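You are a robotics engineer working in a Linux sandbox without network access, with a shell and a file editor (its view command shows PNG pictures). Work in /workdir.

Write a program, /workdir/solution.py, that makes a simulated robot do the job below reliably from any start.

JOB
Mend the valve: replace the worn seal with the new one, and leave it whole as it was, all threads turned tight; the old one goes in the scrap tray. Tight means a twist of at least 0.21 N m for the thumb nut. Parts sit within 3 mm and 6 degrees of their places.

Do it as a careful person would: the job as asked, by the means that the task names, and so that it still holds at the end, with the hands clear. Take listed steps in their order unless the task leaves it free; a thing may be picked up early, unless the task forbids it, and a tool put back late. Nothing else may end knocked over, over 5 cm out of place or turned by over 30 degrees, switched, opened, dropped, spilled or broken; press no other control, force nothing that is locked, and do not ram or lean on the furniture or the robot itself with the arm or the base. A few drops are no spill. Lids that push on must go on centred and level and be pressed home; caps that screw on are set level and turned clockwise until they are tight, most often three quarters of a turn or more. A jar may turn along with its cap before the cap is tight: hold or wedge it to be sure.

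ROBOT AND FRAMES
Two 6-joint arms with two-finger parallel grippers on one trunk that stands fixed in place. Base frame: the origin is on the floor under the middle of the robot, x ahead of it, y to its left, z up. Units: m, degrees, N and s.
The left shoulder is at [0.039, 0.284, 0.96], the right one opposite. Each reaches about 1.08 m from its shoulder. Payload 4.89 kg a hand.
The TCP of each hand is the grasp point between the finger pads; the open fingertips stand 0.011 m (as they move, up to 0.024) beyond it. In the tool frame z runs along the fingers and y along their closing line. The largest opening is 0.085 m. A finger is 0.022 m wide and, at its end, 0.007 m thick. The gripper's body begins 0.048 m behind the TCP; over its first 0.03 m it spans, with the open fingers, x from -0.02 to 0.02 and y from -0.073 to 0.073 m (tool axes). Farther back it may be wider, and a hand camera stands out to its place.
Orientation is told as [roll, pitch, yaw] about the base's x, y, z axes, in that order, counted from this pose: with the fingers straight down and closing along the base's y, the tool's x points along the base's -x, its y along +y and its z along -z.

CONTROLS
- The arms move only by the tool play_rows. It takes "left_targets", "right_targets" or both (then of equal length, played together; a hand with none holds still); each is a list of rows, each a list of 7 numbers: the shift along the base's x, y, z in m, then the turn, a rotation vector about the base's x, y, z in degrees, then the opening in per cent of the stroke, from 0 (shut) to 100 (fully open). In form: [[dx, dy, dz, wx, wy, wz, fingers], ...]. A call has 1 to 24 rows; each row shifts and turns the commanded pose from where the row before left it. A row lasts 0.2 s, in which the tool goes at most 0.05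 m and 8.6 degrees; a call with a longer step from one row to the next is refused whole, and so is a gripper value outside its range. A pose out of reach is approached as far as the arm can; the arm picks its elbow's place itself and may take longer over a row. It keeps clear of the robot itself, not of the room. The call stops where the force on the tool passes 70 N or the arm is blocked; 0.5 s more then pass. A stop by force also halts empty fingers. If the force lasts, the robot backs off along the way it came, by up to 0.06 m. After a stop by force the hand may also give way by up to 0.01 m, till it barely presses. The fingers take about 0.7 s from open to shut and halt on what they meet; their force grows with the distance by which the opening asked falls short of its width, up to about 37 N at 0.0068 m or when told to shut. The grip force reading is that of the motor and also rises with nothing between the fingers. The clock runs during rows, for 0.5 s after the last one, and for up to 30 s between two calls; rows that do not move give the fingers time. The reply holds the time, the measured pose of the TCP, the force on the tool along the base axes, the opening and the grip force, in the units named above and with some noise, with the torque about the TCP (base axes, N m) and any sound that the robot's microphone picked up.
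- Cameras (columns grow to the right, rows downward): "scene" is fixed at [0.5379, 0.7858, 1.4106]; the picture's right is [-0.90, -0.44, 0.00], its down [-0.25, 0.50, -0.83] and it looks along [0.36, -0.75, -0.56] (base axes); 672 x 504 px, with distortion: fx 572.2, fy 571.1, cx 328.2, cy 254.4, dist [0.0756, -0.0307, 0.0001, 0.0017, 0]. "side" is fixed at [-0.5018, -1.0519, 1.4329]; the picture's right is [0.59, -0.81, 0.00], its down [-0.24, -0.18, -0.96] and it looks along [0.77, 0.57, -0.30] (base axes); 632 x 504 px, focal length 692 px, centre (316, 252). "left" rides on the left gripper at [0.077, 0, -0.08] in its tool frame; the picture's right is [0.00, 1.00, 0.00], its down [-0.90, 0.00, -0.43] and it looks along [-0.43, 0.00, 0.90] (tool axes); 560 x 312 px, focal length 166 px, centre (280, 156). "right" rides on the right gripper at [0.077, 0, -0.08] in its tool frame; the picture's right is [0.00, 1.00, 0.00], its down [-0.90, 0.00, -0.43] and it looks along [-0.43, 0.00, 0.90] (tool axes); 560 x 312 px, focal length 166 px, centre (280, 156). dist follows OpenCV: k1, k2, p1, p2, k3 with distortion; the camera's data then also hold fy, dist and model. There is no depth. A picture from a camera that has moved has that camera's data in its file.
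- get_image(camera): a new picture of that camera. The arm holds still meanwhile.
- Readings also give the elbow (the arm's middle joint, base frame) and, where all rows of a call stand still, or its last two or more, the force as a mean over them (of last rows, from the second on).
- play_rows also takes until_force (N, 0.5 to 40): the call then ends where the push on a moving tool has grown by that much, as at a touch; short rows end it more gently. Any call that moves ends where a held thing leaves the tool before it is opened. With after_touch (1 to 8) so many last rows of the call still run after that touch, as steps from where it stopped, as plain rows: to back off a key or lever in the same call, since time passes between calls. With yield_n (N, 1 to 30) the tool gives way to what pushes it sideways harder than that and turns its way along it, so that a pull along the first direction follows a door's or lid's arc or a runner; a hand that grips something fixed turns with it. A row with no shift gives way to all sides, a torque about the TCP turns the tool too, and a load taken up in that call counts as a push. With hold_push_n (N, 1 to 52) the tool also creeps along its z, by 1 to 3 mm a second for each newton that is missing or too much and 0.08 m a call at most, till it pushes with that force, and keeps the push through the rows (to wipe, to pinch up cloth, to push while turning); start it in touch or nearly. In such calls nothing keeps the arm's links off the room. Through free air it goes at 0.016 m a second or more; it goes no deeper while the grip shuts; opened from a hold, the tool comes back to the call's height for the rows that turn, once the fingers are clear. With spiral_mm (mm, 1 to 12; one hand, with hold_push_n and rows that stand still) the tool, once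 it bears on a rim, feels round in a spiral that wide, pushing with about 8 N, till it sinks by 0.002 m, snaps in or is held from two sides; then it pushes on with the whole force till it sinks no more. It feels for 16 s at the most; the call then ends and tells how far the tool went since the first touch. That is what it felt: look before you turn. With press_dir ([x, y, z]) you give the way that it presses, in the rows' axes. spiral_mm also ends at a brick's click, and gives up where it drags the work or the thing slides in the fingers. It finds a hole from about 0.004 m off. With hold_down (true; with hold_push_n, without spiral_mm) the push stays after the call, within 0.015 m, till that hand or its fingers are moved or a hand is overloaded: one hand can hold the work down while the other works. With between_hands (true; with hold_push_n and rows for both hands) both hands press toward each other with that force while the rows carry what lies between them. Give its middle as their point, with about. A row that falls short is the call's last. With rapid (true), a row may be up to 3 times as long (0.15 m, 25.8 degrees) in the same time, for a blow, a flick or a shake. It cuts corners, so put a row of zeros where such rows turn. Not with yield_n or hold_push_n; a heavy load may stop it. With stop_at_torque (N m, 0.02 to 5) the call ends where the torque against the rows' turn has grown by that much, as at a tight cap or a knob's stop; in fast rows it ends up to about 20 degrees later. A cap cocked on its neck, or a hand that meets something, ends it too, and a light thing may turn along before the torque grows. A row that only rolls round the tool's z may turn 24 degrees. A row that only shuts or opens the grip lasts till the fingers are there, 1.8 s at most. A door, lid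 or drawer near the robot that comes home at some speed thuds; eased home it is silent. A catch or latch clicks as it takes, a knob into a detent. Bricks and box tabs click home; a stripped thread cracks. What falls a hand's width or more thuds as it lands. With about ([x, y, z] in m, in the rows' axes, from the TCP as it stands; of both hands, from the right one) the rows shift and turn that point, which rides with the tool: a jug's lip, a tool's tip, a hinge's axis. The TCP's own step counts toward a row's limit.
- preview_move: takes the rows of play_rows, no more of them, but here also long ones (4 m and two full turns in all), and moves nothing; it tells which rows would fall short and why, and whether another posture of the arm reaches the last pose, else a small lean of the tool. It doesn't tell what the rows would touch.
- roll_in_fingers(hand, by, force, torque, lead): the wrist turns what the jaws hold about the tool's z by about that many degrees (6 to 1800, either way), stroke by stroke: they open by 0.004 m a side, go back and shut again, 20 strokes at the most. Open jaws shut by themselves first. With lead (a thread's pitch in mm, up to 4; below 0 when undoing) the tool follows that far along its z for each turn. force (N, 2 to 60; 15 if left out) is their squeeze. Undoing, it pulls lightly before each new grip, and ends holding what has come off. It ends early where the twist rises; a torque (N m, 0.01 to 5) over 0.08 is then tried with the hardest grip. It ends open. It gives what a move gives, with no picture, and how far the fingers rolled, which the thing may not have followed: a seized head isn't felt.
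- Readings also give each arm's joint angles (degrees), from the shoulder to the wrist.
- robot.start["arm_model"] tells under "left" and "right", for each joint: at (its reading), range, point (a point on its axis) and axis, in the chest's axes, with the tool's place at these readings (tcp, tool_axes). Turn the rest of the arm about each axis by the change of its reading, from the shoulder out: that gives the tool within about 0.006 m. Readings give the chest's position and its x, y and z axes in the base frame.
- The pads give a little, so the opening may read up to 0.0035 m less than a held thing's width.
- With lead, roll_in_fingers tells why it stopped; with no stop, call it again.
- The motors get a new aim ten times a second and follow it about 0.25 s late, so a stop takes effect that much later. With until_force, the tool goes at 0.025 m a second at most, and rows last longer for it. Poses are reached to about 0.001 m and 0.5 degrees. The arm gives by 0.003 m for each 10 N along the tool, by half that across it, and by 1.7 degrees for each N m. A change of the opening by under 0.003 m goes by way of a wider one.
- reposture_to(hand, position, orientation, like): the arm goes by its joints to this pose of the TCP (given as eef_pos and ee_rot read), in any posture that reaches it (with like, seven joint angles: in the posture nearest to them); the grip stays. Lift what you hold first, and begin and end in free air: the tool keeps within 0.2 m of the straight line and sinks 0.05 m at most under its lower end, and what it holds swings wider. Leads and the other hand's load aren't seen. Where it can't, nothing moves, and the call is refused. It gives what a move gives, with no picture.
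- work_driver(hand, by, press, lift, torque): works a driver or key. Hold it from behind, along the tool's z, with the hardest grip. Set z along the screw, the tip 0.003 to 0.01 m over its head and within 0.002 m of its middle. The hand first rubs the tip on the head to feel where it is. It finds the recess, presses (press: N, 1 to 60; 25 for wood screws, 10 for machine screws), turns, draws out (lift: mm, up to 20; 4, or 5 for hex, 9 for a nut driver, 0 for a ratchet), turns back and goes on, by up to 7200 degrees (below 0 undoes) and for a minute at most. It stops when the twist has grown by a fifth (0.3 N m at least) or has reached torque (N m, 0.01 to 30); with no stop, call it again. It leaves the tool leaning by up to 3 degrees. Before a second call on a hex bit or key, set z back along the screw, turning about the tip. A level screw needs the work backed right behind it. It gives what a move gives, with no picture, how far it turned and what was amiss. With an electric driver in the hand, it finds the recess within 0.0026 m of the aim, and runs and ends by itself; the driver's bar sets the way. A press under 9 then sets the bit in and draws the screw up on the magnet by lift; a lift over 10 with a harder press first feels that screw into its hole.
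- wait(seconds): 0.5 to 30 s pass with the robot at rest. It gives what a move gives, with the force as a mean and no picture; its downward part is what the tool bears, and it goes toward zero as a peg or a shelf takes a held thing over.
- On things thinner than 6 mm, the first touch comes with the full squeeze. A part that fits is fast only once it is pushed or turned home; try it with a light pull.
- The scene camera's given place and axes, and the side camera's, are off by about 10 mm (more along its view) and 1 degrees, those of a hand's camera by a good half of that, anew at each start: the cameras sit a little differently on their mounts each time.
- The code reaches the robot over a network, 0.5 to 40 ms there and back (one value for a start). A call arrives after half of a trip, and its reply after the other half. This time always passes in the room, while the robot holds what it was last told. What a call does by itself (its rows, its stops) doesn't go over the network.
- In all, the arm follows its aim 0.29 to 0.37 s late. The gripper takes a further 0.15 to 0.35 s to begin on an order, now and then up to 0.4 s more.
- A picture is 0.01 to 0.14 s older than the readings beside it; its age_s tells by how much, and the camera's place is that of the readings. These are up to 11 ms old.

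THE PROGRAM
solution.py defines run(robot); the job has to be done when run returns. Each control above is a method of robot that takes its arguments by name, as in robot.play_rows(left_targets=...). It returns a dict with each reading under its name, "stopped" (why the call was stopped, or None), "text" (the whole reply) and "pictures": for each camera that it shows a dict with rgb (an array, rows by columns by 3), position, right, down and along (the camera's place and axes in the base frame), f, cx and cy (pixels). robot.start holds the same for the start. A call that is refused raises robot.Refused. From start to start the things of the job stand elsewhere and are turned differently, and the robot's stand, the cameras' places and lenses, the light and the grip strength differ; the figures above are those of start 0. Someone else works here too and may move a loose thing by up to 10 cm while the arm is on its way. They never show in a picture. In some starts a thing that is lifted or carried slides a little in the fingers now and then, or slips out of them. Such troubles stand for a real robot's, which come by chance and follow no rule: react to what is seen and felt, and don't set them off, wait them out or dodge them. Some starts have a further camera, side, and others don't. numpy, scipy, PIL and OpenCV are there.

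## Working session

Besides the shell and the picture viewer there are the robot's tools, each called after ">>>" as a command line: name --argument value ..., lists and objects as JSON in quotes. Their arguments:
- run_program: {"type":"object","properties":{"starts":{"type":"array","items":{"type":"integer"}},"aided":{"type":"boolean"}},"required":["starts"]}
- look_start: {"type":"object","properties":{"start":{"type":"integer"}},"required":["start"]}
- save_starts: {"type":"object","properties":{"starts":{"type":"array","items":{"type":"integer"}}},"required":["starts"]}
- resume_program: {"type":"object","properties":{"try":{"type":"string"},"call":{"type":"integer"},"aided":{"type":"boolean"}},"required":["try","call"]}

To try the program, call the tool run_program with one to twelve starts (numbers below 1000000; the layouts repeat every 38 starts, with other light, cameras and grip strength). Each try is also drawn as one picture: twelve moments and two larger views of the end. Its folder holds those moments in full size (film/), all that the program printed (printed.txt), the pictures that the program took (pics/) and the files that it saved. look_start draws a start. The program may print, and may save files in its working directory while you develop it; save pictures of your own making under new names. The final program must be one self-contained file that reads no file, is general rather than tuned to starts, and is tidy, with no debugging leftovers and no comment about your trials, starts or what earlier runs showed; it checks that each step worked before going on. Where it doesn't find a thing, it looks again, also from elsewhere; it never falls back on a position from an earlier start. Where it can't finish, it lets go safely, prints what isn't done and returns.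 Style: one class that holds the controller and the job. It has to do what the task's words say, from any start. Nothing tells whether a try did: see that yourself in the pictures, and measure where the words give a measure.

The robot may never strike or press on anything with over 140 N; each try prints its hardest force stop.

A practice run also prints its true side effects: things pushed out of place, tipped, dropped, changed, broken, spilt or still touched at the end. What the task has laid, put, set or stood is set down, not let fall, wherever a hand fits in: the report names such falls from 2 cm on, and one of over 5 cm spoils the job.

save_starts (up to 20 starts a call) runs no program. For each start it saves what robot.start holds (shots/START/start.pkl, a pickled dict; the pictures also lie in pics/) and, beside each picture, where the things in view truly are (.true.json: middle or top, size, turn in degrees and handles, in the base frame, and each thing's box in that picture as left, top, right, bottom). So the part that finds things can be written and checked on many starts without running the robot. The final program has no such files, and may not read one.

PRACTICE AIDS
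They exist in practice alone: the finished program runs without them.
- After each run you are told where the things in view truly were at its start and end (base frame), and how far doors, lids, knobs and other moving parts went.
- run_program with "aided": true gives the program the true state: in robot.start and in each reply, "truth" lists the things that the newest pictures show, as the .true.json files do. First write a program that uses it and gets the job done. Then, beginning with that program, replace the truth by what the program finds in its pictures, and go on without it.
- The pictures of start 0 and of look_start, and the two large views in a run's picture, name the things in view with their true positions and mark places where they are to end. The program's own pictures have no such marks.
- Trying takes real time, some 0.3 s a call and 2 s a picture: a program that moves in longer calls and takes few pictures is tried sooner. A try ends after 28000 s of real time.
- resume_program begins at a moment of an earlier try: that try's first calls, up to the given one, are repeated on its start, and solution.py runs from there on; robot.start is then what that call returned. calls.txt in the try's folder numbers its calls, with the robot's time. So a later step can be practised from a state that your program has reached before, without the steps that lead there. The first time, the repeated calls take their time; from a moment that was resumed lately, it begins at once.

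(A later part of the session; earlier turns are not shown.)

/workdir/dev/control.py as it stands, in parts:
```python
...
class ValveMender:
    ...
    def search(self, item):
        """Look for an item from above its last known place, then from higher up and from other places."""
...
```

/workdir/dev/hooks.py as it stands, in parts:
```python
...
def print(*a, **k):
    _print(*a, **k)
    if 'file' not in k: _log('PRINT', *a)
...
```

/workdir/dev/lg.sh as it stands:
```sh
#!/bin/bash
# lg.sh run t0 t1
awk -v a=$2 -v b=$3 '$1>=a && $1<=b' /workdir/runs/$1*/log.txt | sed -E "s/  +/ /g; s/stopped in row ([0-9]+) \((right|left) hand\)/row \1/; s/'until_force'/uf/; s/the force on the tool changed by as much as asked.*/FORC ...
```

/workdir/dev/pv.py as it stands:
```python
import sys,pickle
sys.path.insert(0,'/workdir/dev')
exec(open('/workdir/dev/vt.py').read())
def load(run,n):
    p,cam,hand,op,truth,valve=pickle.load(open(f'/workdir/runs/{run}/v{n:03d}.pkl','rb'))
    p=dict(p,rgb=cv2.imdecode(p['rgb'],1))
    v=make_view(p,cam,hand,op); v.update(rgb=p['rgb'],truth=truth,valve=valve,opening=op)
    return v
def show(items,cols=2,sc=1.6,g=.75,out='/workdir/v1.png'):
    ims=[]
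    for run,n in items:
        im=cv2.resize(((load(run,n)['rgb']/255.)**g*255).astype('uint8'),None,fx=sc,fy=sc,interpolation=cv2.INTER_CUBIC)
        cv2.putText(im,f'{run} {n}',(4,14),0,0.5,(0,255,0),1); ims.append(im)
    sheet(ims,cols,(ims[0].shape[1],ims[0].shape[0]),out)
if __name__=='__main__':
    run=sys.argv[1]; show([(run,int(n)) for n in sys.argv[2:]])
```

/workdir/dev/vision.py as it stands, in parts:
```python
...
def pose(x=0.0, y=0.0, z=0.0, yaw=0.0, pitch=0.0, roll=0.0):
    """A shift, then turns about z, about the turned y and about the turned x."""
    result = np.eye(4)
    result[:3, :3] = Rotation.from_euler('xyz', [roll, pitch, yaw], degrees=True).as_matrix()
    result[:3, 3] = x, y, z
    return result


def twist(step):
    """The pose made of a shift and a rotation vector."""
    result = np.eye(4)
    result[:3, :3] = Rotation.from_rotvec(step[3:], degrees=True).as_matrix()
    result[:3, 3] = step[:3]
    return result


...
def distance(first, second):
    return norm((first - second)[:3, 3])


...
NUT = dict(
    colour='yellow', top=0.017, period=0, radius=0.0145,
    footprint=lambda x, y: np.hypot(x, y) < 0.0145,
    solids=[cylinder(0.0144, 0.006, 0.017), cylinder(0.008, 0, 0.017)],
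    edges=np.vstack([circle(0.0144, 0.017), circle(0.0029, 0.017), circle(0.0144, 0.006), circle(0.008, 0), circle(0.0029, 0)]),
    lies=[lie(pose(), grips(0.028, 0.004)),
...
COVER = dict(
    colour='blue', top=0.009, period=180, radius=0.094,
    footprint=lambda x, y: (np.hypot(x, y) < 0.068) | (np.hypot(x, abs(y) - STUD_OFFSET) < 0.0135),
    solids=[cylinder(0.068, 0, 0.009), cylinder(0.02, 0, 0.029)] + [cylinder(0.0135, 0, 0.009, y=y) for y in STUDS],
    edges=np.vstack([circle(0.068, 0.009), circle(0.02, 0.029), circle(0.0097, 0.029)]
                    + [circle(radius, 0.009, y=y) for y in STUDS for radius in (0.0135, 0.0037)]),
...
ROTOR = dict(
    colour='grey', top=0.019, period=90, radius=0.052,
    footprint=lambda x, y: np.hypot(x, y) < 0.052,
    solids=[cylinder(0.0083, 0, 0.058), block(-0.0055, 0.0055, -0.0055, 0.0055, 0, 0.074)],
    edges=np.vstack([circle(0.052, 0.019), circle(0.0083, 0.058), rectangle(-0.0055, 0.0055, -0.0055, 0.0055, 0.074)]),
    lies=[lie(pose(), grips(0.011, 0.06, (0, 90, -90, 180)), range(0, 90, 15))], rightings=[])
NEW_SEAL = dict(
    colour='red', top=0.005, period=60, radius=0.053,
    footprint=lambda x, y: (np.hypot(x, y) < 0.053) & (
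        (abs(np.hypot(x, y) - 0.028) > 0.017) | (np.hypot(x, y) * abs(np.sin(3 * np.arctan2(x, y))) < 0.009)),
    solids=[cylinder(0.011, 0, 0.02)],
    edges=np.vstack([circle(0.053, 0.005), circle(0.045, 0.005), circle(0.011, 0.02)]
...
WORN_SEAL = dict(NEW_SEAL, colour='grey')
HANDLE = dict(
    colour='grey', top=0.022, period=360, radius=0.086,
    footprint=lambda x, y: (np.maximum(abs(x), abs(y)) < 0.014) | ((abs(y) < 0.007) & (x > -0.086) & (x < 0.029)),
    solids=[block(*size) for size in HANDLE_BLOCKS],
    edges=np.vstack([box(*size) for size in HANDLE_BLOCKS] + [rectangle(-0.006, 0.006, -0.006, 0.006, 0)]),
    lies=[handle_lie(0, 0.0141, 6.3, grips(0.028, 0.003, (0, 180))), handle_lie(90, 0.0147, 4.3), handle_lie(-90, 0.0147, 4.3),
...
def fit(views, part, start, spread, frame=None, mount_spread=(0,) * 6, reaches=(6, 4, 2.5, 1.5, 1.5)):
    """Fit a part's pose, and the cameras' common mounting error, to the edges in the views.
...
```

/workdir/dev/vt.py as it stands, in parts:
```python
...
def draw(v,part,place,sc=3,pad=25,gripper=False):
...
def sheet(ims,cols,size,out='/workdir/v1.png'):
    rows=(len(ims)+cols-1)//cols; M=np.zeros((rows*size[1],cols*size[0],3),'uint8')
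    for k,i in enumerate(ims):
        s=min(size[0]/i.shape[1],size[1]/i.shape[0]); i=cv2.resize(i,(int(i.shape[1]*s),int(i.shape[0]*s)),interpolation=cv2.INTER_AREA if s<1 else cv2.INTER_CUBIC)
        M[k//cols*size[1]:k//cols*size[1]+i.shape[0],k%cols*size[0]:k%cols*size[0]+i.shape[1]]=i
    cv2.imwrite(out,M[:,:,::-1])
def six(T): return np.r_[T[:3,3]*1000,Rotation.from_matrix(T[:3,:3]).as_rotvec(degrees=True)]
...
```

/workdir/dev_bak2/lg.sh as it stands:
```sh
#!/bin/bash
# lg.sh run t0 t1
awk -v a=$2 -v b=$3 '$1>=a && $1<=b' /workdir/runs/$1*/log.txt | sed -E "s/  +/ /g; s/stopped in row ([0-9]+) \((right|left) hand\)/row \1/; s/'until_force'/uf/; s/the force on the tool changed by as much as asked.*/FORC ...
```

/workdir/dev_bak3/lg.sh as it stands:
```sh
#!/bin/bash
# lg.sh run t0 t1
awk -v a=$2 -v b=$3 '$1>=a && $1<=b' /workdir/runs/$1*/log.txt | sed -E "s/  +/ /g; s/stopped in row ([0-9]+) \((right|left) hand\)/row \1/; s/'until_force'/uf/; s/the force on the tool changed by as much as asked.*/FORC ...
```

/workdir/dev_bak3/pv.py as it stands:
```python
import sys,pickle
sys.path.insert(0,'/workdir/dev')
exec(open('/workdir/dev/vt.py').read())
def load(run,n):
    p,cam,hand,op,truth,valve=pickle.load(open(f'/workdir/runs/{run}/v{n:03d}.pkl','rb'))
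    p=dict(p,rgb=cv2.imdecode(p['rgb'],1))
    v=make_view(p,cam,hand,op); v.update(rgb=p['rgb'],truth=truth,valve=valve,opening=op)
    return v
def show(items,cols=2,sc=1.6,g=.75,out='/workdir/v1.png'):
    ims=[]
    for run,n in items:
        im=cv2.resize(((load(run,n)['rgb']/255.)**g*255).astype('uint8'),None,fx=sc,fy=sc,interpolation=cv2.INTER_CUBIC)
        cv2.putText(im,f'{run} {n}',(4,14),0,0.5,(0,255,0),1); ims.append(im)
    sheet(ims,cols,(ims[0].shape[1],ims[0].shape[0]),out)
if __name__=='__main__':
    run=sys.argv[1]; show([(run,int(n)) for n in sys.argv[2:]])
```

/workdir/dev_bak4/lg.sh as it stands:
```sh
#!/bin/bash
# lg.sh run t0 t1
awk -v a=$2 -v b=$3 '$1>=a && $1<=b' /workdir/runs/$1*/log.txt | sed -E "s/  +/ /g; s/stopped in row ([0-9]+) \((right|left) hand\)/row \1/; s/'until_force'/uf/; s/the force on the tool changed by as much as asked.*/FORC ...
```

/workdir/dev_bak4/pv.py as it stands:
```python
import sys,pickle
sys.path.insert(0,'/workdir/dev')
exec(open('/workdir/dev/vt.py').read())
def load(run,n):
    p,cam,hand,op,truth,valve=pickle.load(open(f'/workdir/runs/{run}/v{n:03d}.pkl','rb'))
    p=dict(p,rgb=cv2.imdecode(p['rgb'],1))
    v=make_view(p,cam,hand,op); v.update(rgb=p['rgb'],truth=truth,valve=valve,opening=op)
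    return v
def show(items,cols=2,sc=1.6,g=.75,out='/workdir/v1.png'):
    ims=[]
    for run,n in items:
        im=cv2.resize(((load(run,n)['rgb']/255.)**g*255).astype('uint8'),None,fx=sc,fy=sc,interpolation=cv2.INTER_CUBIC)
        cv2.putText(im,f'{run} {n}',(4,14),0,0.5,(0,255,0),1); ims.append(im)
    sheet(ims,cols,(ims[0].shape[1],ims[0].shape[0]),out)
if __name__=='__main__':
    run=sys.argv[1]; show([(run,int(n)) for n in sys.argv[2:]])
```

```bash
cd /workdir && cat > dev/th.py <<'E'
import sys,pickle,glob
run=sys.argv[1]; names=sys.argv[2].split(','); a,b=int(sys.argv[3]),int(sys.argv[4])
for n in range(a,b+1):
    try: p,cam,hand,op,truth,valve=pickle.load(open(f'/workdir/runs/{run}/v{n:03d}.pkl','rb'))
    except FileNotFoundError: break
    print(n,' | '.join('%s %s y%.0f t%s'%(t['name'],[round((c-v)*1000) for c,v in zip(t['centre'],valve[:3,3])],t['yaw']+90,t['tilt']) for t in truth or [] if any(k in t['name'] for k in names)))
E
python dev/th.py 018_start19 rotor,"new seal",cover 38 77; grep -n LOOK runs/018_start19/log.txt | awk '{printf "%s:%s ",$NF,$2}' | cut -c300-; echo; dev/lg.sh 018_start19 566 710 170 | cut -c1-170 | head -70
```

```text
38 new seal [-1, 0, -17] y-59 t0 | valve rotor [55, -381, -62] y-1 t0 | valve cover [-21, -520, -85] y0 t0
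39 new seal [-1, 0, -17] y-59 t0 | valve rotor [55, -381, -62] y-1 t0 | valve cover [-21, -520, -85] y0 t0
40 new seal [-1, 0, -17] y-59 t0 | valve rotor [1, 1, 52] y0 t0 | valve cover [-21, -520, -85] y0 t0
41 new seal [1, 0, -17] y-59 t0 | valve rotor [0, 0, 16] y0 t0 | valve cover [-21, -520, -85] y0 t0
42 new seal [1, 0, -17] y-59 t0 | valve rotor [0, 0, 16] y0 t0 | valve cover [-21, -520, -85] y0 t0
43 new seal [1, 0, -17] y-59 t0 | valve rotor [0, 0, 16] y0 t0 | valve cover [-21, -520, -85] y0 t0
44 new seal [1, 0, -17] y-59 t0 | valve rotor [0, 0, 16] y0 t0 | valve cover [0, -1, 79] y5 t0
45 new seal [1, 0, -17] y-46 t0 | valve rotor [2, 0, 16] y24 t0 | valve cover [1, -1, 82] y8 t0
46 new seal [-1, 1, -17] y-36 t0 | valve rotor [-1, 1, 16] y43 t0 | valve cover [1, 0, 83] y8 t1
47 new seal [-1, 2, -17] y-22 t0 | valve rotor [0, 3, 16] y69 t0 | valve cover [-24, -525, -85] y15 t0
48 new seal [-1, 2, -17] y-22 t0 | valve rotor [0, 3, 16] y69 t0 | valve cover [-24, -525, -85] y15 t0
49 new seal [-1, 2, -17] y-22 t0 | valve rotor [0, 3, 16] y69 t0 | valve cover [-24, -525, -85] y15 t0
50 new seal [-1, 2, -17] y-22 t0 | valve rotor [0, 3, 16] y69 t0 | valve cover [-24, -525, -85] y15 t0
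51 new seal [-1, 2, -17] y-22 t0 | valve rotor [0, 3, 16] y69 t0 | valve cover [-24, -525, -85] y15 t0
52 new seal [-1, 2, -17] y-22 t0 | valve rotor [0, 3, 16] y69 t0 | valve cover [1, 0, 81] y-1 t0
53 new seal [0, 0, -17] y-22 t0 | valve rotor [-1, 0, 16] y70 t0 | valve cover [-1, -1, 15] y0 t0
54 new seal [0, 0, -18] y-22 t0 | valve rotor [-1, 0, 15] y70 t0 | valve cover [-1, -1, 14] y0 t0
55 new seal [0, 0, -18] y-22 t0 | valve rotor [-1, 0, 15] y70 t0 | valve cover [-1, -1, 14] y0 t0
56 new seal [0, 0, -18] y-22 t0 | valve rotor [-1, 0, 15] y70 t0 | valve cover [-1, -1, 14] y0 t0
57 new seal [0, 0, -18] y-22 t0 | valve rotor [-1, 0, 15] y70 t0 | valve cover [-1, -1, 14] y0 t0
58 new seal [0, 0, -18] y-22 t0 | valve rotor [-1, 0, 15] y70 t0 | valve cover [-1, -1, 15] y0 t0
59 new seal [0, 0, -17] y-22 t0 | valve rotor [-1, 0, 16] y70 t0 | valve cover [-1, -1, 16] y0 t0
60 new seal [0, 0, -17] y-22 t0 | valve rotor [-1, 0, 16] y70 t0 | valve cover [-1, -1, 16] y0 t0
61 new seal [0, 0, -17] y-22 t0 | valve rotor [-1, 0, 16] y70 t0 | valve cover [-1, -1, 16] y0 t0
62 new seal [0, 0, -17] y-22 t0 | valve rotor [-1, 0, 16] y70 t0 | valve cover [-1, -1, 16] y0 t0
63 new seal [0, 0, -17] y-22 t0 | valve rotor [-1, 0, 16] y70 t0 | valve cover [-1, -1, 15] y0 t0
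64 new seal [0, 0, -17] y-22 t0 | valve rotor [-1, 0, 16] y70 t0 | valve cover [-1, -1, 15] y0 t0
65 new seal [0, 0, -17] y-22 t0 | valve rotor [-1, 0, 16] y70 t0 | valve cover [-1, -1, 15] y0 t0
66 new seal [0, 0, -17] y-22 t0 | valve rotor [-1, 0, 16] y70 t0 | valve cover [-1, -1, 15] y0 t0
67 new seal [-1, 0, -17] y-21 t0 | valve rotor [-2, 0, 16] y72 t0 | valve cover [-1, -1, 15] y0 t0
68 new seal [-1, -1, -17] y-20 t0 | valve rotor [0, -1, 16] y76 t0 | valve cover [-1, -1, 15] y0 t0
69 new seal [-1, 0, -17] y-19 t0 | valve rotor [-1, 0, 16] y78 t0 | valve cover [-1, -1, 15] y0 t0
70 new seal [-1, 0, -17] y-19 t0 | valve rotor [-1, 0, 16] y78 t0 | valve cover [-1, -1, 15] y0 t0
71 new seal [-1, 0, -17] y-19 t0 | valve rotor [-1, 0, 16] y78 t0 | valve cover [-1, -1, 15] y0 t0
72 new seal [-1, 0, -17] y-19 t0 | valve rotor [-1, 0, 16] y78 t0 | valve cover [-1, -1, 15] y0 t0
73 new seal [-1, 0, -17] y-19 t0 | valve rotor [-1, 0, 16] y78 t0 | valve cover [-1, -1, 15] y0 t0
74 new seal [-1, 0, -17] y-19 t0 | valve rotor [-1, 0, 16] y78 t0 | valve cover [-1, -1, 15] y0 t0
75 new seal [0, 0, -17] y-17 t0 | valve rotor [0, 0, 16] y83 t0 | valve cover [-1, -1, 15] y0 t0
76 new seal [-1, -1, -17] y-17 t0 | valve rotor [-2, -1, 16] y84 t0 | valve cover [-1, -1, 15] y0 t0
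77 new seal [-1, 0, -17] y-15 t0 | valve rotor [0, -1, 16] y90 t0 | valve cover [-1, -1, 15] y0 t0
7:514.2 38:527.0 39:533.5 40:545.0 41:557.1 42:563.9 43:569.7 44:582.9 45:615.6 46:648.7 47:711.6 48:715.3 49:720.7 50:727.5 51:732.4 52:744.3 53:769.6 54:779.8 55:785.6 56:795.4 57:809.8 58:932.3 59:944.5 60:951.0 61:960.4 62:968.5 63:1091.6 64:1096.2 65:1100.9 66:1110.9 67:1122.4 68:1144.8 69:1170.8 70:1178.9 71:1184.3 72:1191.3 73:1196.1 74:1207.9 75:1231.3 76:1242.6 77:1280.5 

 566.7 play 10 {uf: 8} r [-17.8 -520.2 -34.2 0.2 0. 0.1] F[-0.1,0.1,-0.1] T[0.02,-0.01,-0.01] op 60.2/0 
 568.8 play 7 {uf: 6} r [-18.9 -519. -64. -0.2 -0.3 -0.4] F[0.7,-0.1,0.2] T[0.0,0.03,-0.01] op 60.2/0 
 569.7 play 1 r [-18.8 -520.4 -65.1 0.2 -0. -0.4] F[-0.4,-0.4,-0.3] T[-0.02,0.03,-0.03] op 60.5/0 
 569.7 LOOK 43
 569.7 recognise blue [-18.9 -519.7 -99.5 -0.2 -0.1 -0.3] {0: (0.78,0.98)} n1 0.0s
 571.3 play 1 r [-18.8 -520.2 -65.2 0.3 -0. -0.4] F[1.1,-0.2,0.2] T[0.04,-0.03,-0.03] op 40.0/42 
 572.6 play 3 {uf: 20} r [-17.4 -519.4 -55.7 -0.4 0.2 -0.4] F[-0.8,-0.6,-1.7] T[0.0,0.04,-0.01] op 40.0/42 
 572.6 > insert cover 
 573.5 play 1 r [-17.3 -519.6 -19.8 -0.4 0.2 -0.4] F[-0.3,0.5,-0.9] T[0.0,0.0,0.04] op 40.0/42 
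 576.7 play 8 r [-1.3 -210.3 -16. 0.1 0. 0.1] F[-1.1,-0.2,-1.4] T[0.01,0.01,0.02] op 40.0/42 
 578.6 play 1 r [-0.4 -209.7 -18.2 0.1 0. 0.1] F[0.0,-0.1,-1.0] T[-0.01,0.01,-0.01] op 40.0/41 
 580.1 play 4 r [-0.9 -212. 103.7 0.1 0. 0.1] F[-0.5,-0.7,-1.3] T[0.01,0.02,-0.01] op 40.0/42 
 582.0 play 6 r [2.8 -0.1 105.7 0.1 0. 0.1] F[0.0,1.1,-1.8] T[-0.01,-0.01,0.03] op 39.7/41 
 582.9 play 1 r [-0.3 -0.5 100.4 -0.3 -0.3 -0.4] F[0.3,0.3,-1.4] T[0.03,-0.01,-0.03] op 39.7/42 
 582.9 LOOK 44
 582.9 measure_hold cover held [0.2 0.1 -36.9 0. -0.1 -1.9] [(0.56,0.93),(0.56,-1),(0.54,-1),(0.51,-1),19] truth yaw 5 tilt 0 err [0.3 0.4 0.8]
 584.2 play 1 r [-0.5 -0.8 91.8 0.1 0. 1.8] F[0.6,-0.1,-2.1] T[-0.01,-0.02,0.04] op 39.7/42 
 585.1 play 1 r [0.6 0.1 91.4 0.1 0. 1.8] F[1.0,0.1,-0.7] T[0.0,-0.01,0.01] op 39.7/42 
 586.4 play 3 {uf: 4} r [1. 0.1 86.9 -0.1 0.4 2.3] F[0.1,-0.1,-1.0] T[-0.01,-0.01,-0.03] op 39.7/42 
 587.7 play 3 {uf: 4} r [1.1 1.2 82. 0.1 0. 1.8] F[-0.8,-1.1,-1.4] T[-0.02,0.02,-0.01] op 39.7/42 
 589.0 play 3 {uf: 4} r [1.2 -0.3 78. 0.1 0. 1.8] F[-0.7,-0.6,-1.8] T[0.03,0.0,-0.03] op 39.7/42 
 590.5 play 4 {uf: 4} r [0.1 0.2 70.4 -0.3 -0.2 1.8] F[-0.1,-0.4,-2.2] T[0.01,0.02,-0.03] op 39.7/42 
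 591.6 play 2 {uf: 4} r [0.7 -0.7 66.8 0.1 0.1 1.8] F[-0.6,0.6,-2.3] T[0.03,-0.01,0.01] op 39.7/42 
 592.9 play 3 {uf: 4} r [-0.4 0. 62.7 0.1 0.1 1.8] F[-0.4,-1.3,-1.9] T[-0.01,0.04,0.0] op 39.7/42 
 594.4 play 3 {uf: 4} r [-0.5 -0.1 60.3 -0. 0.4 2.2] F[0.4,-0.5,-0.9] T[0.13,0.0,0.03] op 39.7/42 STOP row 3: the force on the tool changed by as much as was asked; the c
 595.7 play 3 {'hold_push_n': 4,'press_dir': [0,0,-1]} r [-0.6 0. 60.2 -0. 0.3 2.2] F[-0.3,-1.3,4.0] T[0.11,0.04,-0.02] op 39.7/42 
 612.6 play 3 {'hold_push_n': 6,'press_dir': [0,0,-1],'spiral_mm': 3} r [2.1 0.2 59.3 0.1 0.5 3. ] F[0.0,2.9,3.9] T[-0.08,0.04,-0.04] op 39.7/42 ['the right tool went sin
 614.7 play 7 {uf: 20} r [2.5 -0.7 92.8 -0.4 0.3 2. ] F[0.8,0.2,-1.0] T[-0.03,0.02,0.05] op 39.7/42 
 615.6 play 1 r [0.5 -0.8 102.7 0.3 0.1 2. ] F[-0.3,-0.4,-1.6] T[0.01,-0.01,0.01] op 39.7/41 
 615.6 LOOK 45
 615.6 measure_hold cover held [0.1 0.1 -36.3 -0.2 0.2 -1.3] [(0.55,0.94),(0.55,-1),(0.55,-1),(0.54,-1),19] truth yaw 8 tilt 0 err [-0.3 0.5 0.7]
 617.0 play 1 r [0.4 -0.2 91.9 -0.1 -0.2 1.5] F[0.2,0.0,-1.4] T[0.01,0.03,-0.01] op 39.7/42 
 618.3 play 3 {uf: 4} r [1.9 -0.4 85.6 0.6 -0.3 1.1] F[-0.4,0.1,-1.3] T[0.0,-0.02,0.0] op 39.7/42 
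 619.6 play 3 {uf: 4} r [-0.1 -0.9 81.6 -0.1 -0.1 1.1] F[0.4,0.0,-2.4] T[0.04,0.0,0.03] op 39.7/42 
 621.0 play 3 {uf: 4} r [-0.3 -1.1 76.5 -0.1 -0.1 1.1] F[-0.7,0.3,-1.4] T[-0.01,0.03,-0.01] op 39.7/42 
 622.3 play 3 {uf: 4} r [1. 1. 72.4 0.6 -0.2 1.1] F[0.7,0.0,-1.6] T[0.02,0.01,0.0] op 39.7/42 
 623.8 play 4 {uf: 4} r [0.9 1.1 70.5 0.5 -0.3 1.1] F[0.3,-0.1,1.9] T[-0.03,-0.02,0.02] op 39.7/42 STOP row 4: the force on the tool changed by as much as was asked; the 
 625.1 play 3 {'hold_push_n': 4,'press_dir': [0,0,-1]} r [0.9 1.1 70.4 0.5 -0.3 1.1] F[1.0,-0.6,1.5] T[-0.05,0.0,0.0] op 39.7/42 
 628.4 play 3 {'hold_push_n': 6,'press_dir': [0,0,-1],'spiral_mm': 3} r [1.3 0.8 59.3 0.1 -0.1 1.5] F[-0.1,-0.5,0.3] T[0.15,0.02,-0.02] op 39.7/42 STOP row 3: it sank and
 645.7 play 3 {'hold_push_n': 6,'press_dir': [0,0,-1],'spiral_mm': 3} r [-2.2 0.9 59. -0. 0.1 1.9] F[0.8,-1.7,2.5] T[-0.23,-0.05,0.06] op 39.7/42 ['the right tool went si
 647.8 play 7 {uf: 20} r [-2.5 0.3 90.8 -0. 0.1 1.4] F[0.5,-0.3,-2.0] T[0.02,-0.01,-0.01] op 39.7/42 
 648.7 play 1 r [0.6 0. 103.3 0.3 -0.3 1.4] F[-0.4,0.6,-0.5] T[-0.04,0.02,0.02] op 39.7/42 
 648.7 LOOK 46
 648.7 measure_hold cover held [-0.3 0.1 -36. -0.1 1. -0.5] [(0.56,0.94),(0.56,-1),(0.56,-1),(0.48,-1),19] truth yaw 8 tilt 1 err [-0.3 0.3 0.6]
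 650.1 play 1 r [-1.1 0.2 91.1 0.2 -1. 0.4] F[0.2,0.2,-1.5] T[-0.02,-0.01,-0.01] op 39.7/41 
 651.0 play 1 r [1.3 0.7 90.8 0.2 -1. 0.4] F[-0.3,0.4,-1.3] T[0.03,-0.05,0.01] op 39.7/42 
 651.9 play 1 r [0.5 -1.2 91.1 0.2 -1. 0.4] F[-0.2,0.2,-1.0] T[0.01,0.03,0.01] op 39.7/42 
 653.2 play 3 {uf: 4} r [0.9 0. 86.8 -0.3 -1.2 0.4] F[0.6,0.8,-1.7] T[-0.02,-0.01,-0.02] op 39.7/42 
 654.5 play 3 {uf: 4} r [0.4 0. 80.7 0.2 -0.9 0.9] F[-1.8,0.7,-1.4] T[0.02,-0.02,0.02] op 39.7/42 
 655.8 play 3 {uf: 4} r [0.8 -0.8 74.5 0.2 -0.8 0.4] F[-0.2,1.2,-0.9] T[0.0,0.01,0.0] op 39.7/42 
 656.9 play 2 {uf: 4} r [1.3 0.1 70.4 0.2 -0.9 0.4] F[0.1,-0.4,-1.0] T[0.02,-0.01,-0.01] op 39.7/42 
 658.2 play 3 {uf: 4} r [0.5 -0.4 70.2 -0.2 -1.1 0.4] F[-1.0,0.2,0.8] T[0.02,0.02,-0.04] op 39.7/42 STOP row 3: the force on the tool changed by as much as was asked; the
 659.5 play 3 {'hold_push_n': 4,'press_dir': [0,0,-1]} r [0.5 -0.4 70.2 -0.2 -1.1 0.4] F[0.1,-0.7,2.9] T[0.03,0.05,0.02] op 39.7/42 
 665.0 play 3 {'hold_push_n': 6,'press_dir': [0,0,-1],'spiral_mm': 3} r [-1.3 0.2 58.9 0. -1.1 0.4] F[-1.0,0.2,0.5] T[0.19,0.0,0.02] op 39.7/42 STOP row 3: it sank and be
 682.3 play 3 {'hold_push_n': 6,'press_dir': [0,0,-1],'spiral_mm': 3} r [-4.2 0.6 56.4 -1. -1.2 0.1] F[0.0,0.3,5.8] T[-0.49,-0.02,-0.13] op 39.2/42 ['the right tool went 
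 690.4 play 3 {'hold_push_n': 6,'press_dir': [0,0,-1],'spiral_mm': 3} r [-1.8 -0.9 43.7 6.2 -1. 5. ] F[0.5,-0.3,0.2] T[-0.16,-0.02,0.0] op 39.2/42 STOP row 3: it sank and
 693.1 play 10 {uf: 20} r [-1.2 0.9 92.7 6.4 -1.1 5.1] F[0.1,0.0,-1.7] T[0.01,0.01,0.01] op 39.2/42 
 693.1 PRINT Trouble: the cover does not go into its place.
 694.0 play 1 r [-2.3 0. 105.1 6.4 -1.1 5.1] F[0.0,-0.4,-1.7] T[-0.04,0.0,0.0] op 39.2/42 
 696.0 play 6 r [3.3 -216.1 106.2 6.5 -1.1 5. ] F[0.5,-0.3,-0.7] T[-0.03,0.0,0.01] op 39.2/42 
 696.9 play 1 r [-1.6 -212.8 106.4 6.4 -1.1 5.1] F[0.6,0.1,-1.7] T[-0.03,0.0,-0.01] op 39.2/41 
 698.4 play 4 r [-1.2 -214.6 -15.1 6.5 -1.1 5. ] F[-0.9,-1.0,-1.2] T[0.01,-0.01,0.01] op 39.2/42 
 700.7 play 8 r [-21.1 -520.3 -22.1 6.3 -1. 5.1] F[0.3,0.5,-1.4] T[-0.02,0.0,-0.01] op 39.2/42 
 701.6 play 1 r [-20.4 -524.5 -17.2 6. -0.9 5.1] F[0.2,-0.1,-2.4] T[0.01,0.02,0.02] op 39.2/42 
 705.6 play 24 {uf: 3} r [-20.9 -528.3 -56.6 6.2 -1.3 5.1] F[0.1,-0.3,-1.2] T[-0.08,-0.01,0.01] op 39.2/41 STOP row 17: the force on the tool changed by as much as was as
 705.6 > release cover
 706.9 play 1 r [-20.9 -528.2 -56.5 6.3 -1.3 5.1] F[0.3,0.5,0.1] T[0.0,-0.02,-0.03] op 59.8/0 
 708.8 play 6 r [-22.3 -536.2 17.2 6.2 -1.3 5. ] F[-1.5,0.0,0.3] T[-0.01,0.05,0.0] op 59.8/0 
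 708.8 > put_in cover
 708.8 > search cover
```

```bash
cd /workdir
python - <<'E'
import glob,re
for f in sorted(glob.glob('runs/018*/log.txt')):
    cur=None;out=[];prev=0
    for l in open(f):
        t=float(l.split()[0]) if re.match(r'\s*\d',l) else prev
        m=re.search(r'> insert (\w+ ?\w*)',l)
        if m: cur=m.group(1).strip()
        if 'hold_push' in l:
            z=re.search(r'\} [rl] \[([^\]]*)\]',l).group(1).split()
            out.append('%s:%s%.0fs z%.0f>%s'%(cur,'S' if 'spiral' in l else 'P',t-prev,lastz,z[2]))
        m=re.search(r' [rl] \[([^\]]*)\] F',l)
        if m: lastz=float(m.group(1).split()[2])
        prev=t
    print(f.split('/')[1],' '.join(out[:14]))
E
cat dev/vt.py; cat dev/t15.py
```

```text
018_start10 right nut:P1s z50>50.6 right nut:S5s z51>42.6 handle:P1s z64>63.2 handle:S13s z63>59.7
018_start12 
018_start13 handle:P1s z64>63.3 handle:S17s z63>61.
018_start14 cover:P1s z70>69.5 cover:S7s z70>35.6 handle:P1s z62>61.1 handle:S9s z61>60.2
018_start19 new seal:P1s z10>5. new seal:S5s z5>2.6 cover:P1s z60>60.2 cover:S17s z60>59.3 cover:P1s z70>70.4 cover:S3s z70>59.3 cover:S17s z59>59. cover:P1s z70>70.2 cover:S6s z70>58.9 cover:S17s z59>56.4 cover:S8s z56>43.7 cover:P1s z44>40.1 cover:S5s z40>35.6 left nut:P1s z50>50.2
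018_start2 
018_start20 left nut:P1s z49>46.4 left nut:S6s z46>42. handle:P1s z76>72.5 handle:S8s z72>61. handle:S8s z61>60.7 handle:P1s z79>78.5 handle:S6s z78>60.6 handle:S8s z61>60.7 handle:P1s z79>78.6 handle:S6s z79>60.8
018_start22 
018_start3 left nut:P1s z49>47.2 left nut:S5s z47>41.9 handle:P1s z65>64.4 handle:S17s z64>60.9
018_start32 new seal:P1s z32>31.4 new seal:S6s z31>4.7 handle:P1s z76>75.8 handle:S3s z76>60.5 handle:S6s z60>60.7 handle:P1s z78>77.2 handle:S4s z77>62.2 handle:S17s z62>60.8 handle:S17s z61>61.3 handle:P1s z78>78.2 handle:S7s z78>60.3 handle:S7s z60>60.6 handle:P1s z78>77.8 handle:S5s z78>60.
018_start36 handle:P1s z64>63.2 handle:S6s z63>61.9
018_start7 cover:P1s z71>70.9 cover:S5s z71>37. handle:P1s z65>64.4 handle:S6s z64>62.3
import sys,pickle,json,glob,time
sys.path.insert(0,'/workdir/dev')
exec(open('/workdir/dev/vision.py').read())
np.set_printoptions(precision=2,suppress=True,linewidth=200)
CAM=np.eye(4)
def hand_from_cam(p):
    v=dict(camera=camera_of(p))
    M=np.eye(4); M[:3,:3]=Rotation.from_matrix(np.column_stack([[0,1,0],[.9025,0,.4306],[.4306,0,-.9025]])).as_matrix(); M[:3,3]=[-.077,0,.0802]
    return v['camera']@np.linalg.inv(M)
def lv(f,opening=None,mount=None):
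    r=pickle.load(open(f,'rb')); p=list(r['pictures'].values())[0]
    if opening is None: opening=r['reading'][6] if 'reading' in r else 0.085
    v=make_view(p,camera_of(p),hand_from_cam(p),opening); v['rgb']=p['rgb']; v['truth']=r.get('truth')
    if mount is not None: v['camera']=v['camera']@mount
    return v
def draw(v,part,place,sc=3,pad=25,gripper=False):
    idx,tg,n,st=match_edges(v,part,place,v['camera'],1.5)
    px=project(v,apply(place,part['edges'][idx,:3]))
    im=cv2.resize(((v['rgb']/255.)**.75*255).astype('uint8'),None,fx=sc,fy=sc,interpolation=cv2.INTER_CUBIC)
    for a,b,s in zip(px,tg,st):
        good=s>.6 and np.linalg.norm(a-b)<.8
        cv2.circle(im,tuple(np.round(((a+.5)*sc-.5)*4).astype(int).tolist()),4,(0,255,0) if good else (255,0,0),-1,cv2.LINE_AA,2)
    if pad is None or not len(px): return im
    lo=np.maximum(px.min(0)-pad,0).astype(int)*sc; hi=(px.max(0)+pad).astype(int)*sc
    return im[lo[1]:hi[1],lo[0]:hi[0]]
def sheet(ims,cols,size,out='/workdir/v1.png'):
    rows=(len(ims)+cols-1)//cols; M=np.zeros((rows*size[1],cols*size[0],3),'uint8')
    for k,i in enumerate(ims):
        s=min(size[0]/i.shape[1],size[1]/i.shape[0]); i=cv2.resize(i,(int(i.shape[1]*s),int(i.shape[0]*s)),interpolation=cv2.INTER_AREA if s<1 else cv2.INTER_CUBIC)
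        M[k//cols*size[1]:k//cols*size[1]+i.shape[0],k%cols*size[0]:k%cols*size[0]+i.shape[1]]=i
    cv2.imwrite(out,M[:,:,::-1])
def six(T): return np.r_[T[:3,3]*1000,Rotation.from_matrix(T[:3,:3]).as_rotvec(degrees=True)]
def truthV(s):
    c=[t for t in json.load(open(f'/workdir/shots/{s%38}/pics/000_right.true.json'))['things'] if t['name']=='valve cover'][0]['centre']
    return pose(c[0],c[1],.84)
import sys
src=open('/workdir/dev/t14.py').read().split("if __name__!='lib'")[0]; exec(src)
import collections
data=[]
for run,n,name,rest in events('01[45]_*','spot'):
    m=re.match(r'\[(.*?)\]',rest)
    if not m or not ('nut' in name or name=='rotor'): continue
    g=np.array(m.group(1).split(),float); g[:3]/=1000; g=twist(g)
    v=local(load(run,n)); T=truths(v,name)
    if not T: continue
    P,tilt=min(T,key=lambda t:distance(t[0],g))
    if tilt>12 or distance(P,g)>.01: continue
    data.append((run,n,name,v,P))
def test(label,part,key):
    R=collections.defaultdict(list); rng=np.random.default_rng(0)
    for run,n,name,v,P in data:
        if key not in name: continue
        g=pose(*rng.normal(0,.0015,2))@squared(part,P)
        pl,_,sup=fit([v],part,g,FIRM,frame=level(g))
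        R['valve' if abs(g[1,3])<.1 else 'table'].append([sup,*(pl-P)[:3,3]*1000,wrap(yaw_of(pl)-yaw_of(P),90) if key=='rotor' else 0])
    for k,a in sorted(R.items()):
        a=np.array(a); print(label,k,len(a),'sup',a[:,0].min().round(2),np.median(a[:,0]).round(2),'mean',a[:,1:].mean(0).round(1),'sd',a[:,1:].std(0).round(1))
test('nut',NUT,'nut')
test('nut nocollar',dict(NUT,edges=np.vstack([circle(0.0144, 0.017), circle(0.0029, 0.017), circle(0.0144, 0.006)])),'nut')
test('rotor',ROTOR,'rotor')
test('rotor old',dict(ROTOR,edges=np.vstack([circle(0.052, 0.019), circle(0.0083, 0.058), rectangle(-0.0055, 0.0055, -0.0055, 0.0055, 0.074)])),'rotor')
ims=[]
for key,part in (('rotor',ROTOR),('nut',NUT)):
  for where in (True,False):
    for run,n,name,v,P in [d for d in data if key in d[2] and (abs(d[4][1,3])<.1)==where][::3][:3]:
        ims.append(draw(v,part,squared(part,P),sc=6,pad=8))
sheet(ims,6,(330,400))
```

```bash
cd /workdir && cat > dev/ev.py <<'E'
# events of the v3 logs (runs >= 016), with the true pose in the valve frame
import re
exec(open('/workdir/dev/pv.py').read().split("if __name__")[0])
NAMES = {'handle': 'valve handle', 'left nut': 'thumb nut', 'right nut': 'thumb nut', 'cover': 'valve cover', 'rotor': 'valve rotor', 'worn seal': 'worn seal', 'new seal': 'new seal'}
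def parts(): return {'handle':HANDLE,'left nut':NUT,'right nut':NUT,'cover':COVER,'rotor':ROTOR,'worn seal':WORN_SEAL,'new seal':NEW_SEAL}
def T6(s):
    g=np.array(s.split(),float); g[:3]/=1000; return twist(g)
def events(pattern,kind):
    for f in sorted(glob.glob(f'/workdir/runs/{pattern}/log.txt')):
        n=0
        for l in open(f):
            m=re.search(r'LOOK (\d+)',l)
            if m: n=int(m.group(1))
            m=re.search(kind+r' (handle|left nut|right nut|cover|rotor|worn seal|new seal) +(?:held )?\[(.*?)\](.*)',l)
            if m: yield f.split('/')[-2],n,m.group(1),T6(m.group(2)),m.group(3)
def true_pose(v,name,near):
    c=[t for t in v['truth'] or [] if t['name']==NAMES[name]]
    if not c: return None,None
    L=inv(v['valve']); t=min(c,key=lambda t:distance(L@pose(*t['centre']),near))
    P=pose(*t['centre'][:2],t['foot_top_z'][0],t['yaw']+90)
    if name=='handle': P=pose(*t['centre'],t['yaw']+90,-t['tilt'])@pose(.0285,0,-.013)
    return L@P,t['tilt']
E
cat > dev/t19.py <<'E'
exec(open('/workdir/dev/ev.py').read())
ims=[];seen=set()
for run,n,name,held,rest in events('018*','measure_hold'):
    if name!='handle': continue
    v=load(run,n); P,tilt=true_pose(v,name,v['hand']@held)
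    if abs(P[1,3])>.1 or run in seen: continue
    seen.add(run)
    pads=v['hand']@pose(z=-.016); pl=v['hand']@held
    for k in range(6): pl,_,s=fit([v],HANDLE,pl,(0.003, 0.0007, 0.003, 0.7, 4, 0.3),frame=pads)
    print(run,n,six(held),'err',(v['hand']@held-P)[:3,3]*1000,'conv',(pl-P)[:3,3]*1000,round(s,2),tilt,six(pl)[4].round(1))
    ims.append(draw(v,HANDLE,P,sc=4,pad=10))
sheet(ims,6,(300,620))
E
python dev/t19.py
```

```text
018_start10 58 [ -0.9  -0.1 -25.3   0.2   2.5   0.3] err [-1.05 -0.1  -0.12] conv [-1.03 -0.04 -0.08] 0.79 2 0.5
018_start12 58 [ -0.3  -0.  -26.5  -0.2   0.8  -0.1] err [-1.37  0.29  0.  ] conv [-1.35  0.14  0.02] 0.79 2 -1.3
018_start13 58 [ -0.8  -0.  -26.5   0.4   2.2   0.4] err [-0.66 -0.   -1.11] conv [-0.75  0.24 -1.16] 0.77 2 0.3
018_start14 64 [ -1.1   0.2 -25.   -0.2   1.6  -0.3] err [-2.86  0.36 -0.63] conv [-3.03  0.12 -0.65] 0.74 2 -0.1
018_start19 66 [  0.    0.2 -25.3  -0.2   1.5  -0.1] err [-1.17  0.38 -0.48] conv [-1.14  0.26 -0.48] 0.74 2 -0.7
018_start2 64 [ -0.4  -0.2 -25.9   0.4   1.3   0.1] err [-0.89 -0.15 -0.9 ] conv [-0.92  0.05 -0.89] 0.73 2 -0.6
018_start20 58 [ -0.9   0.1 -24.5  -0.1  -0.1   0.2] err [-2.44 -0.22  1.57] conv [-2.46 -0.35  1.63] 0.78 3 -2.0
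018_start22 68 [ -0.4   0.3 -25.4  -0.2   0.6  -0.2] err [-1.19  0.16  0.4 ] conv [-1.44  0.06  0.57] 0.77 2 -0.3
018_start3 58 [  0.6   0.2 -27.5  -0.2   2.3  -0.1] err [-0.02 -0.2  -1.07] conv [-0.01 -0.3  -1.14] 0.76 2 0.4
018_start32 58 [ -1.3  -0.2 -24.9   0.2   0.5   0.2] err [-1.85 -0.47  0.77] conv [-1.89 -0.34  0.84] 0.77 2 -1.1
018_start36 63 [ -0.6   0.6 -26.8  -0.2   2.   -0.1] err [-1.51  0.6  -0.71] conv [-1.55  0.54 -0.69] 0.76 2 -0.0
018_start7 58 [ -3.5  -0.7 -27.5   0.3  17.2   0. ] err [-1.35 -0.5   0.99] conv [-1.31 -0.22  0.97] 0.72 2 -0.1
```

View /workdir/v1.png

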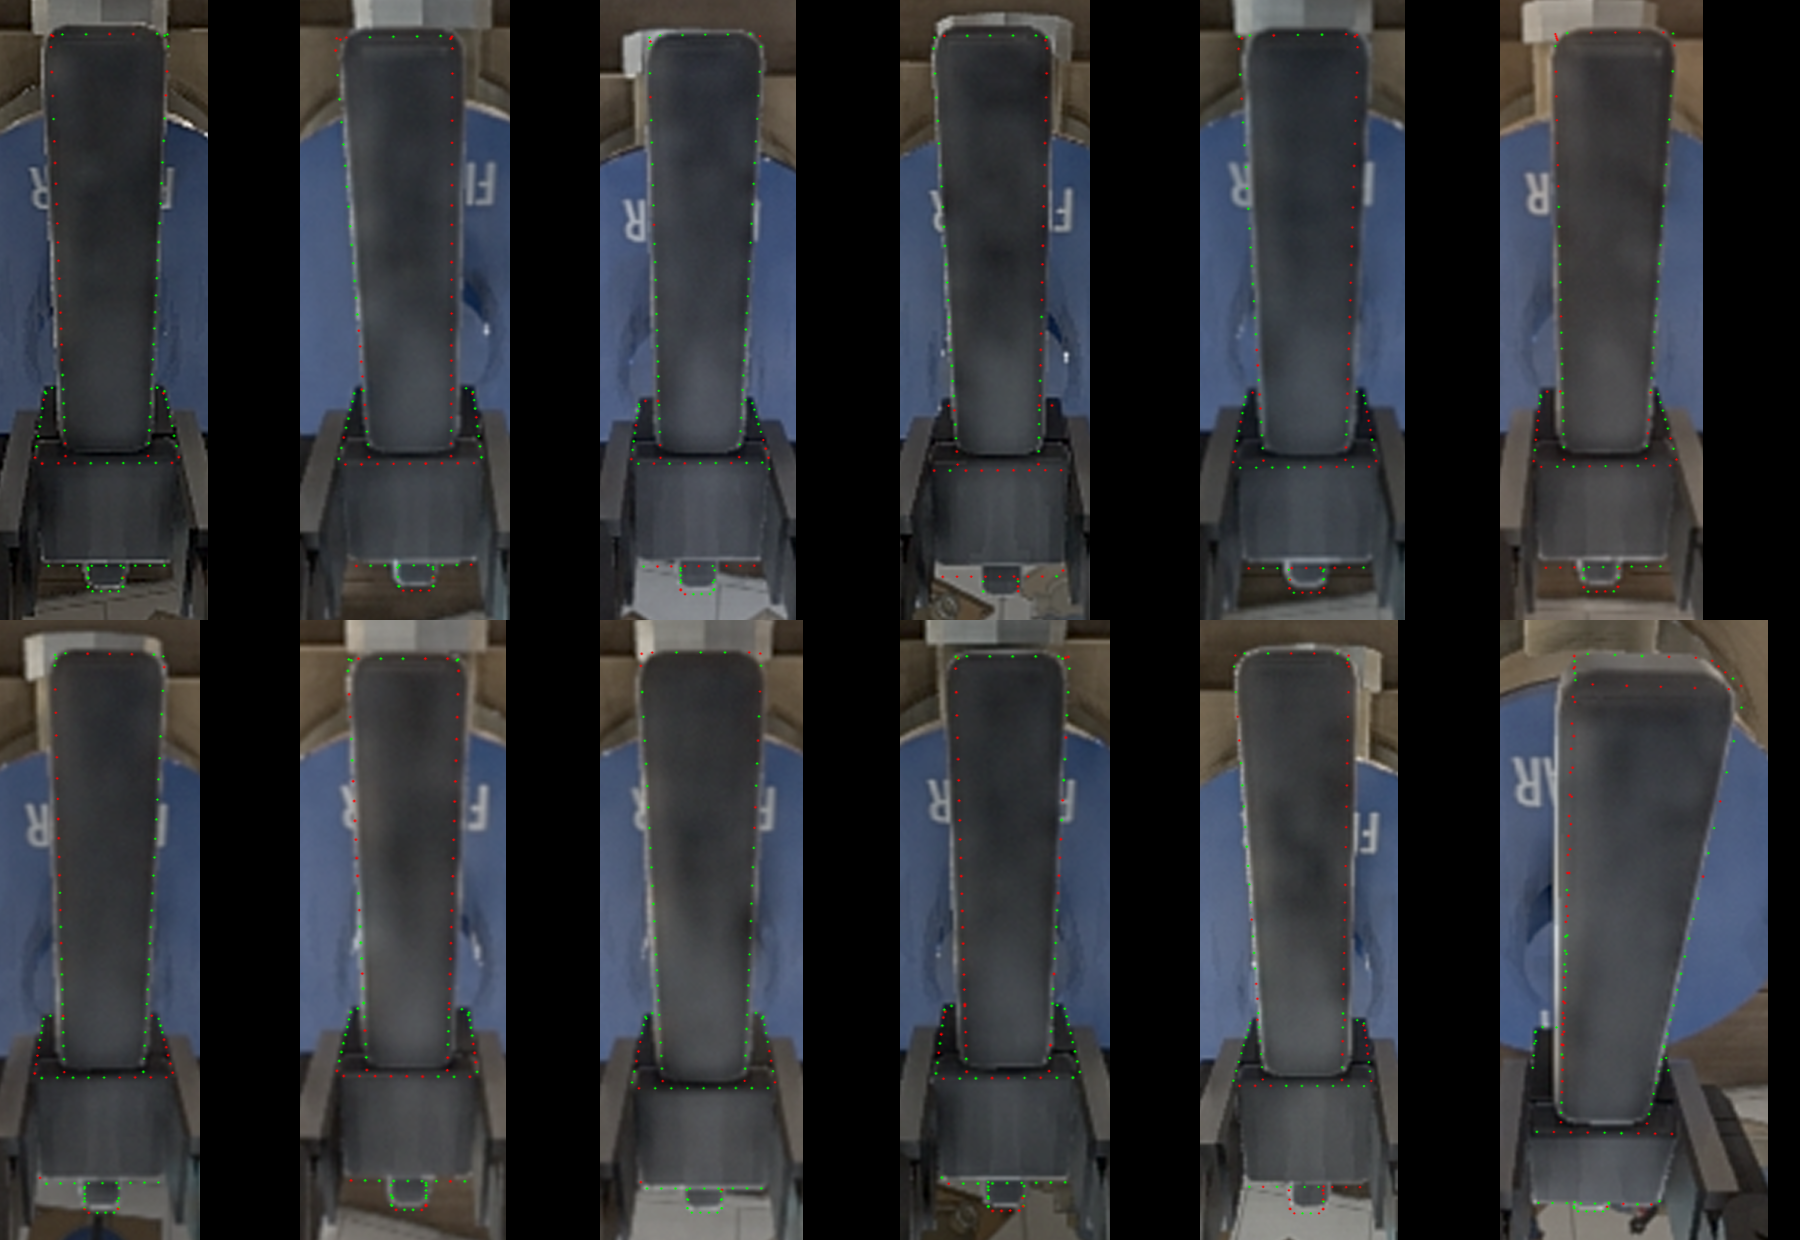

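```bash
cd /workdir && cat > dev/t20.py <<'E'
exec(open('/workdir/dev/ev.py').read())
ims=[];seen=set()
for run,n,name,held,rest in events('018_start32','measure_hold'):
    if name!='handle': continue
    v=load(run,n); P,tilt=true_pose(v,name,v['hand']@held)
    if abs(P[1,3])>.1: continue
    pads=v['hand']@pose(z=-.016); pl=P
    for k in range(6): pl,_,s=fit([v],HANDLE,pl,(0.003, 0.0007, 0.003, 0.7, 4, 0.3),frame=pads)
    print(run,n,six(held),'true held',six(inv(v['hand'])@P)[[0,2,4]],'conv',(pl-P)[:3,3]*1000,round(s,2),tilt,six(v['hand']))
    if len(ims)<12: ims+= [draw(v,HANDLE,P,sc=4,pad=10),draw(v,HANDLE,v['hand']@held,sc=4,pad=10)]
sheet(ims,6,(300,620))
E
python dev/t20.py; dev/lg.sh 018_start32 858 880 190
```

```text
018_start32 58 [ -1.3  -0.2 -24.9   0.2   0.5   0.2] true held [  0.53 -25.73  -0.2 ] conv [-1.89 -0.37  0.84] 0.77 2 [-0.55 -0.09 92.35  0.3  -1.8   0.04]
018_start32 59 [ -2.1  -0.2 -24.1   0.2   0.9   0.2] true held [  0.53 -25.14   0.3 ] conv [-0.99 -0.25 -0.48] 0.77 2 [ 0.25  0.22 90.75 -0.21 -2.3  -0.37]
018_start32 60 [ -3.   -0.1 -23.4   0.2   1.1   0.1] true held [  0.6  -25.56  -0.  ] conv [-1.13 -0.29 -0.17] 0.75 3 [ 1.05 -3.68 91.65 -0.61 -3.   -0.38]
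018_start32 66 [ -2.    0.  -24.3   0.1   1.2   0.1] true held [  1.02 -25.26   0.3 ] conv [-3.12 -0.44  0.85] 0.84 2 [-0.25 -0.29 91.85  0.09 -2.3  -0.27]
018_start32 67 [ -3.    0.1 -23.5   0.2   1.2   0.1] true held [  0.99 -25.08   0.1 ] conv [-1.94  0.06 -0.29] 0.76 3 [ 0.65 -0.58 90.15 -0.09 -3.1   0.23]
018_start32 68 [ -3.6  -0.  -22.9   0.2   1.    0.1] true held [  0.46 -24.76   0.2 ] conv [-1.19  0.33 -0.64] 0.73 3 [ 2.15 -0.08 89.85 -0.4  -3.2  -0.18]
018_start32 74 [ -1.8  -0.1 -24.4   0.    1.1  -0.2] true held [  0.07 -24.92   0.  ] conv [-1.94 -0.07  0.41] 0.79 2 [-0.15 -0.59 92.55 -0.2  -2.    0.23]
018_start32 75 [ -2.9  -0.2 -23.5   0.1   0.9  -0.3] true held [  0.35 -24.95   0.2 ] conv [-1.36 -0.52 -0.33] 0.77 3 [ 0.25 -1.18 90.05  0.01 -3.2   0.33]
018_start32 76 [ -3.2  -0.2 -23.3   0.1   0.8  -0.3] true held [ -0.08 -25.22  -0.  ] conv [-0.98 -0.3   0.02] 0.75 3 [ 1.75  0.02 90.35  0.21 -3.    0.34]
018_start32 82 [ -1.8   0.  -25.5   0.    1.   -0.3] true held [  0.33 -25.92   0.  ] conv [-2.09 -0.24  0.4 ] 0.78 2 [-0.45 -0.39 92.55 -0.1  -2.   -0.17]
 859.8 play 6 r [-0.4 1.5 95.1 -0.1 -2.1 0. ] F[-0.3,0.2,0.8] T[-0.03,-0.04,-0.01] op 28.3/43 
 860.7 play 1 r [-0.5 -0.1 92.3 0.3 -1.8 0. ] F[0.1,0.2,-1.3] T[-0.01,-0.03,0.0] op 28.3/44 
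 860.7 LOOK 58
 860.7 measure_hold handle held [-1.3 -0.2 -24.9 0.2 0.5 0.2] [(0.75,0.99),1] truth yaw 0 tilt 2 err [-1.8 -0.5 0.7]
 861.6 play 1 r [-0.5 -0.1 80.7 -0.5 -2.5 0. ] F[-0.1,1.0,0.2] T[0.01,0.01,0.0] op 28.3/44 
 862.5 play 1 r [1. 0. 79.8 0.1 -2.6 -0.5] F[-0.4,-0.6,0.2] T[0.03,-0.04,0.03] op 28.3/43 
 863.3 play 1 r [-0.1 1.1 80.2 -0.4 -2.1 0.1] F[0.2,0.0,-0.2] T[-0.02,0.03,-0.01] op 28.3/44 
 864.6 play 3 {uf: 4} r [-0.5 0. 76.1 -0.3 -2.8 -0.4] F[-1.6,0.6,1.7] T[0.02,0.06,0.02] op 28.3/44 
 865.7 play 3 {uf: 4} r [-0.6 -0.1 75.9 -0.3 -2.8 -0.4] F[-0.5,0.8,0.9] T[0.0,0.03,0.01] op 28.3/44 STOP row 3: the force on the tool changed by as much as was asked; the commanded pose now 
 867.0 play 3 {'hold_push_n': 4,'press_dir': [0,0,-1]} r [-0.5 -0.2 75.8 -0.1 -2.7 -0.4] F[-3.1,0.7,3.1] T[0.06,0.07,-0.03] op 28.3/43 
 870.0 play 3 {'hold_push_n': 6,'press_dir': [0,0,-1],'spiral_mm': 3} r [-1. 0.3 60.5 -0.6 -2.9 0.1] F[0.6,-0.4,0.6] T[0.02,0.04,-0.03] op 28.3/44 STOP row 3: it sank and bears again,or is h
 875.7 play 3 {'hold_push_n': 6,'press_dir': [0,0,-1],'spiral_mm': 3} r [-1. 2.3 60.7 -1. -2.8 0.2] F[-0.5,-1.5,1.3] T[-0.02,0.06,0.04] op 28.3/44 STOP row 3: it sank and bears again,or is h
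 877.3 play 5 {uf: 20} r [-0.9 2.2 82. -1. -3. 0.2] F[0.0,-0.3,-0.3] T[-0.02,-0.01,0.03] op 28.3/44 
 878.2 play 1 r [0.3 0.2 90.7 -0.2 -2.3 -0.4] F[1.2,0.4,-1.2] T[0.01,-0.03,0.0] op 28.3/44 
 878.2 LOOK 59
 878.2 measure_hold handle held [-2.1 -0.2 -24.1 0.2 0.9 0.2] [(0.77,0.99),1] truth yaw 0 tilt 2 err [-2.7 -0.3 0.9]
 879.1 play 1 r [1. 1.2 80. -0.3 -3. 0.1] F[-0.4,-0.2,0.2] T[-0.04,-0.01,0.02] op 28.3/44 
 880.0 play 1 r [0.7 -0.5 79.3 -0.3 -3. -0.4] F[0.1,0.3,-1.3] T[-0.01,-0.02,0.01] op 28.3/44 
```

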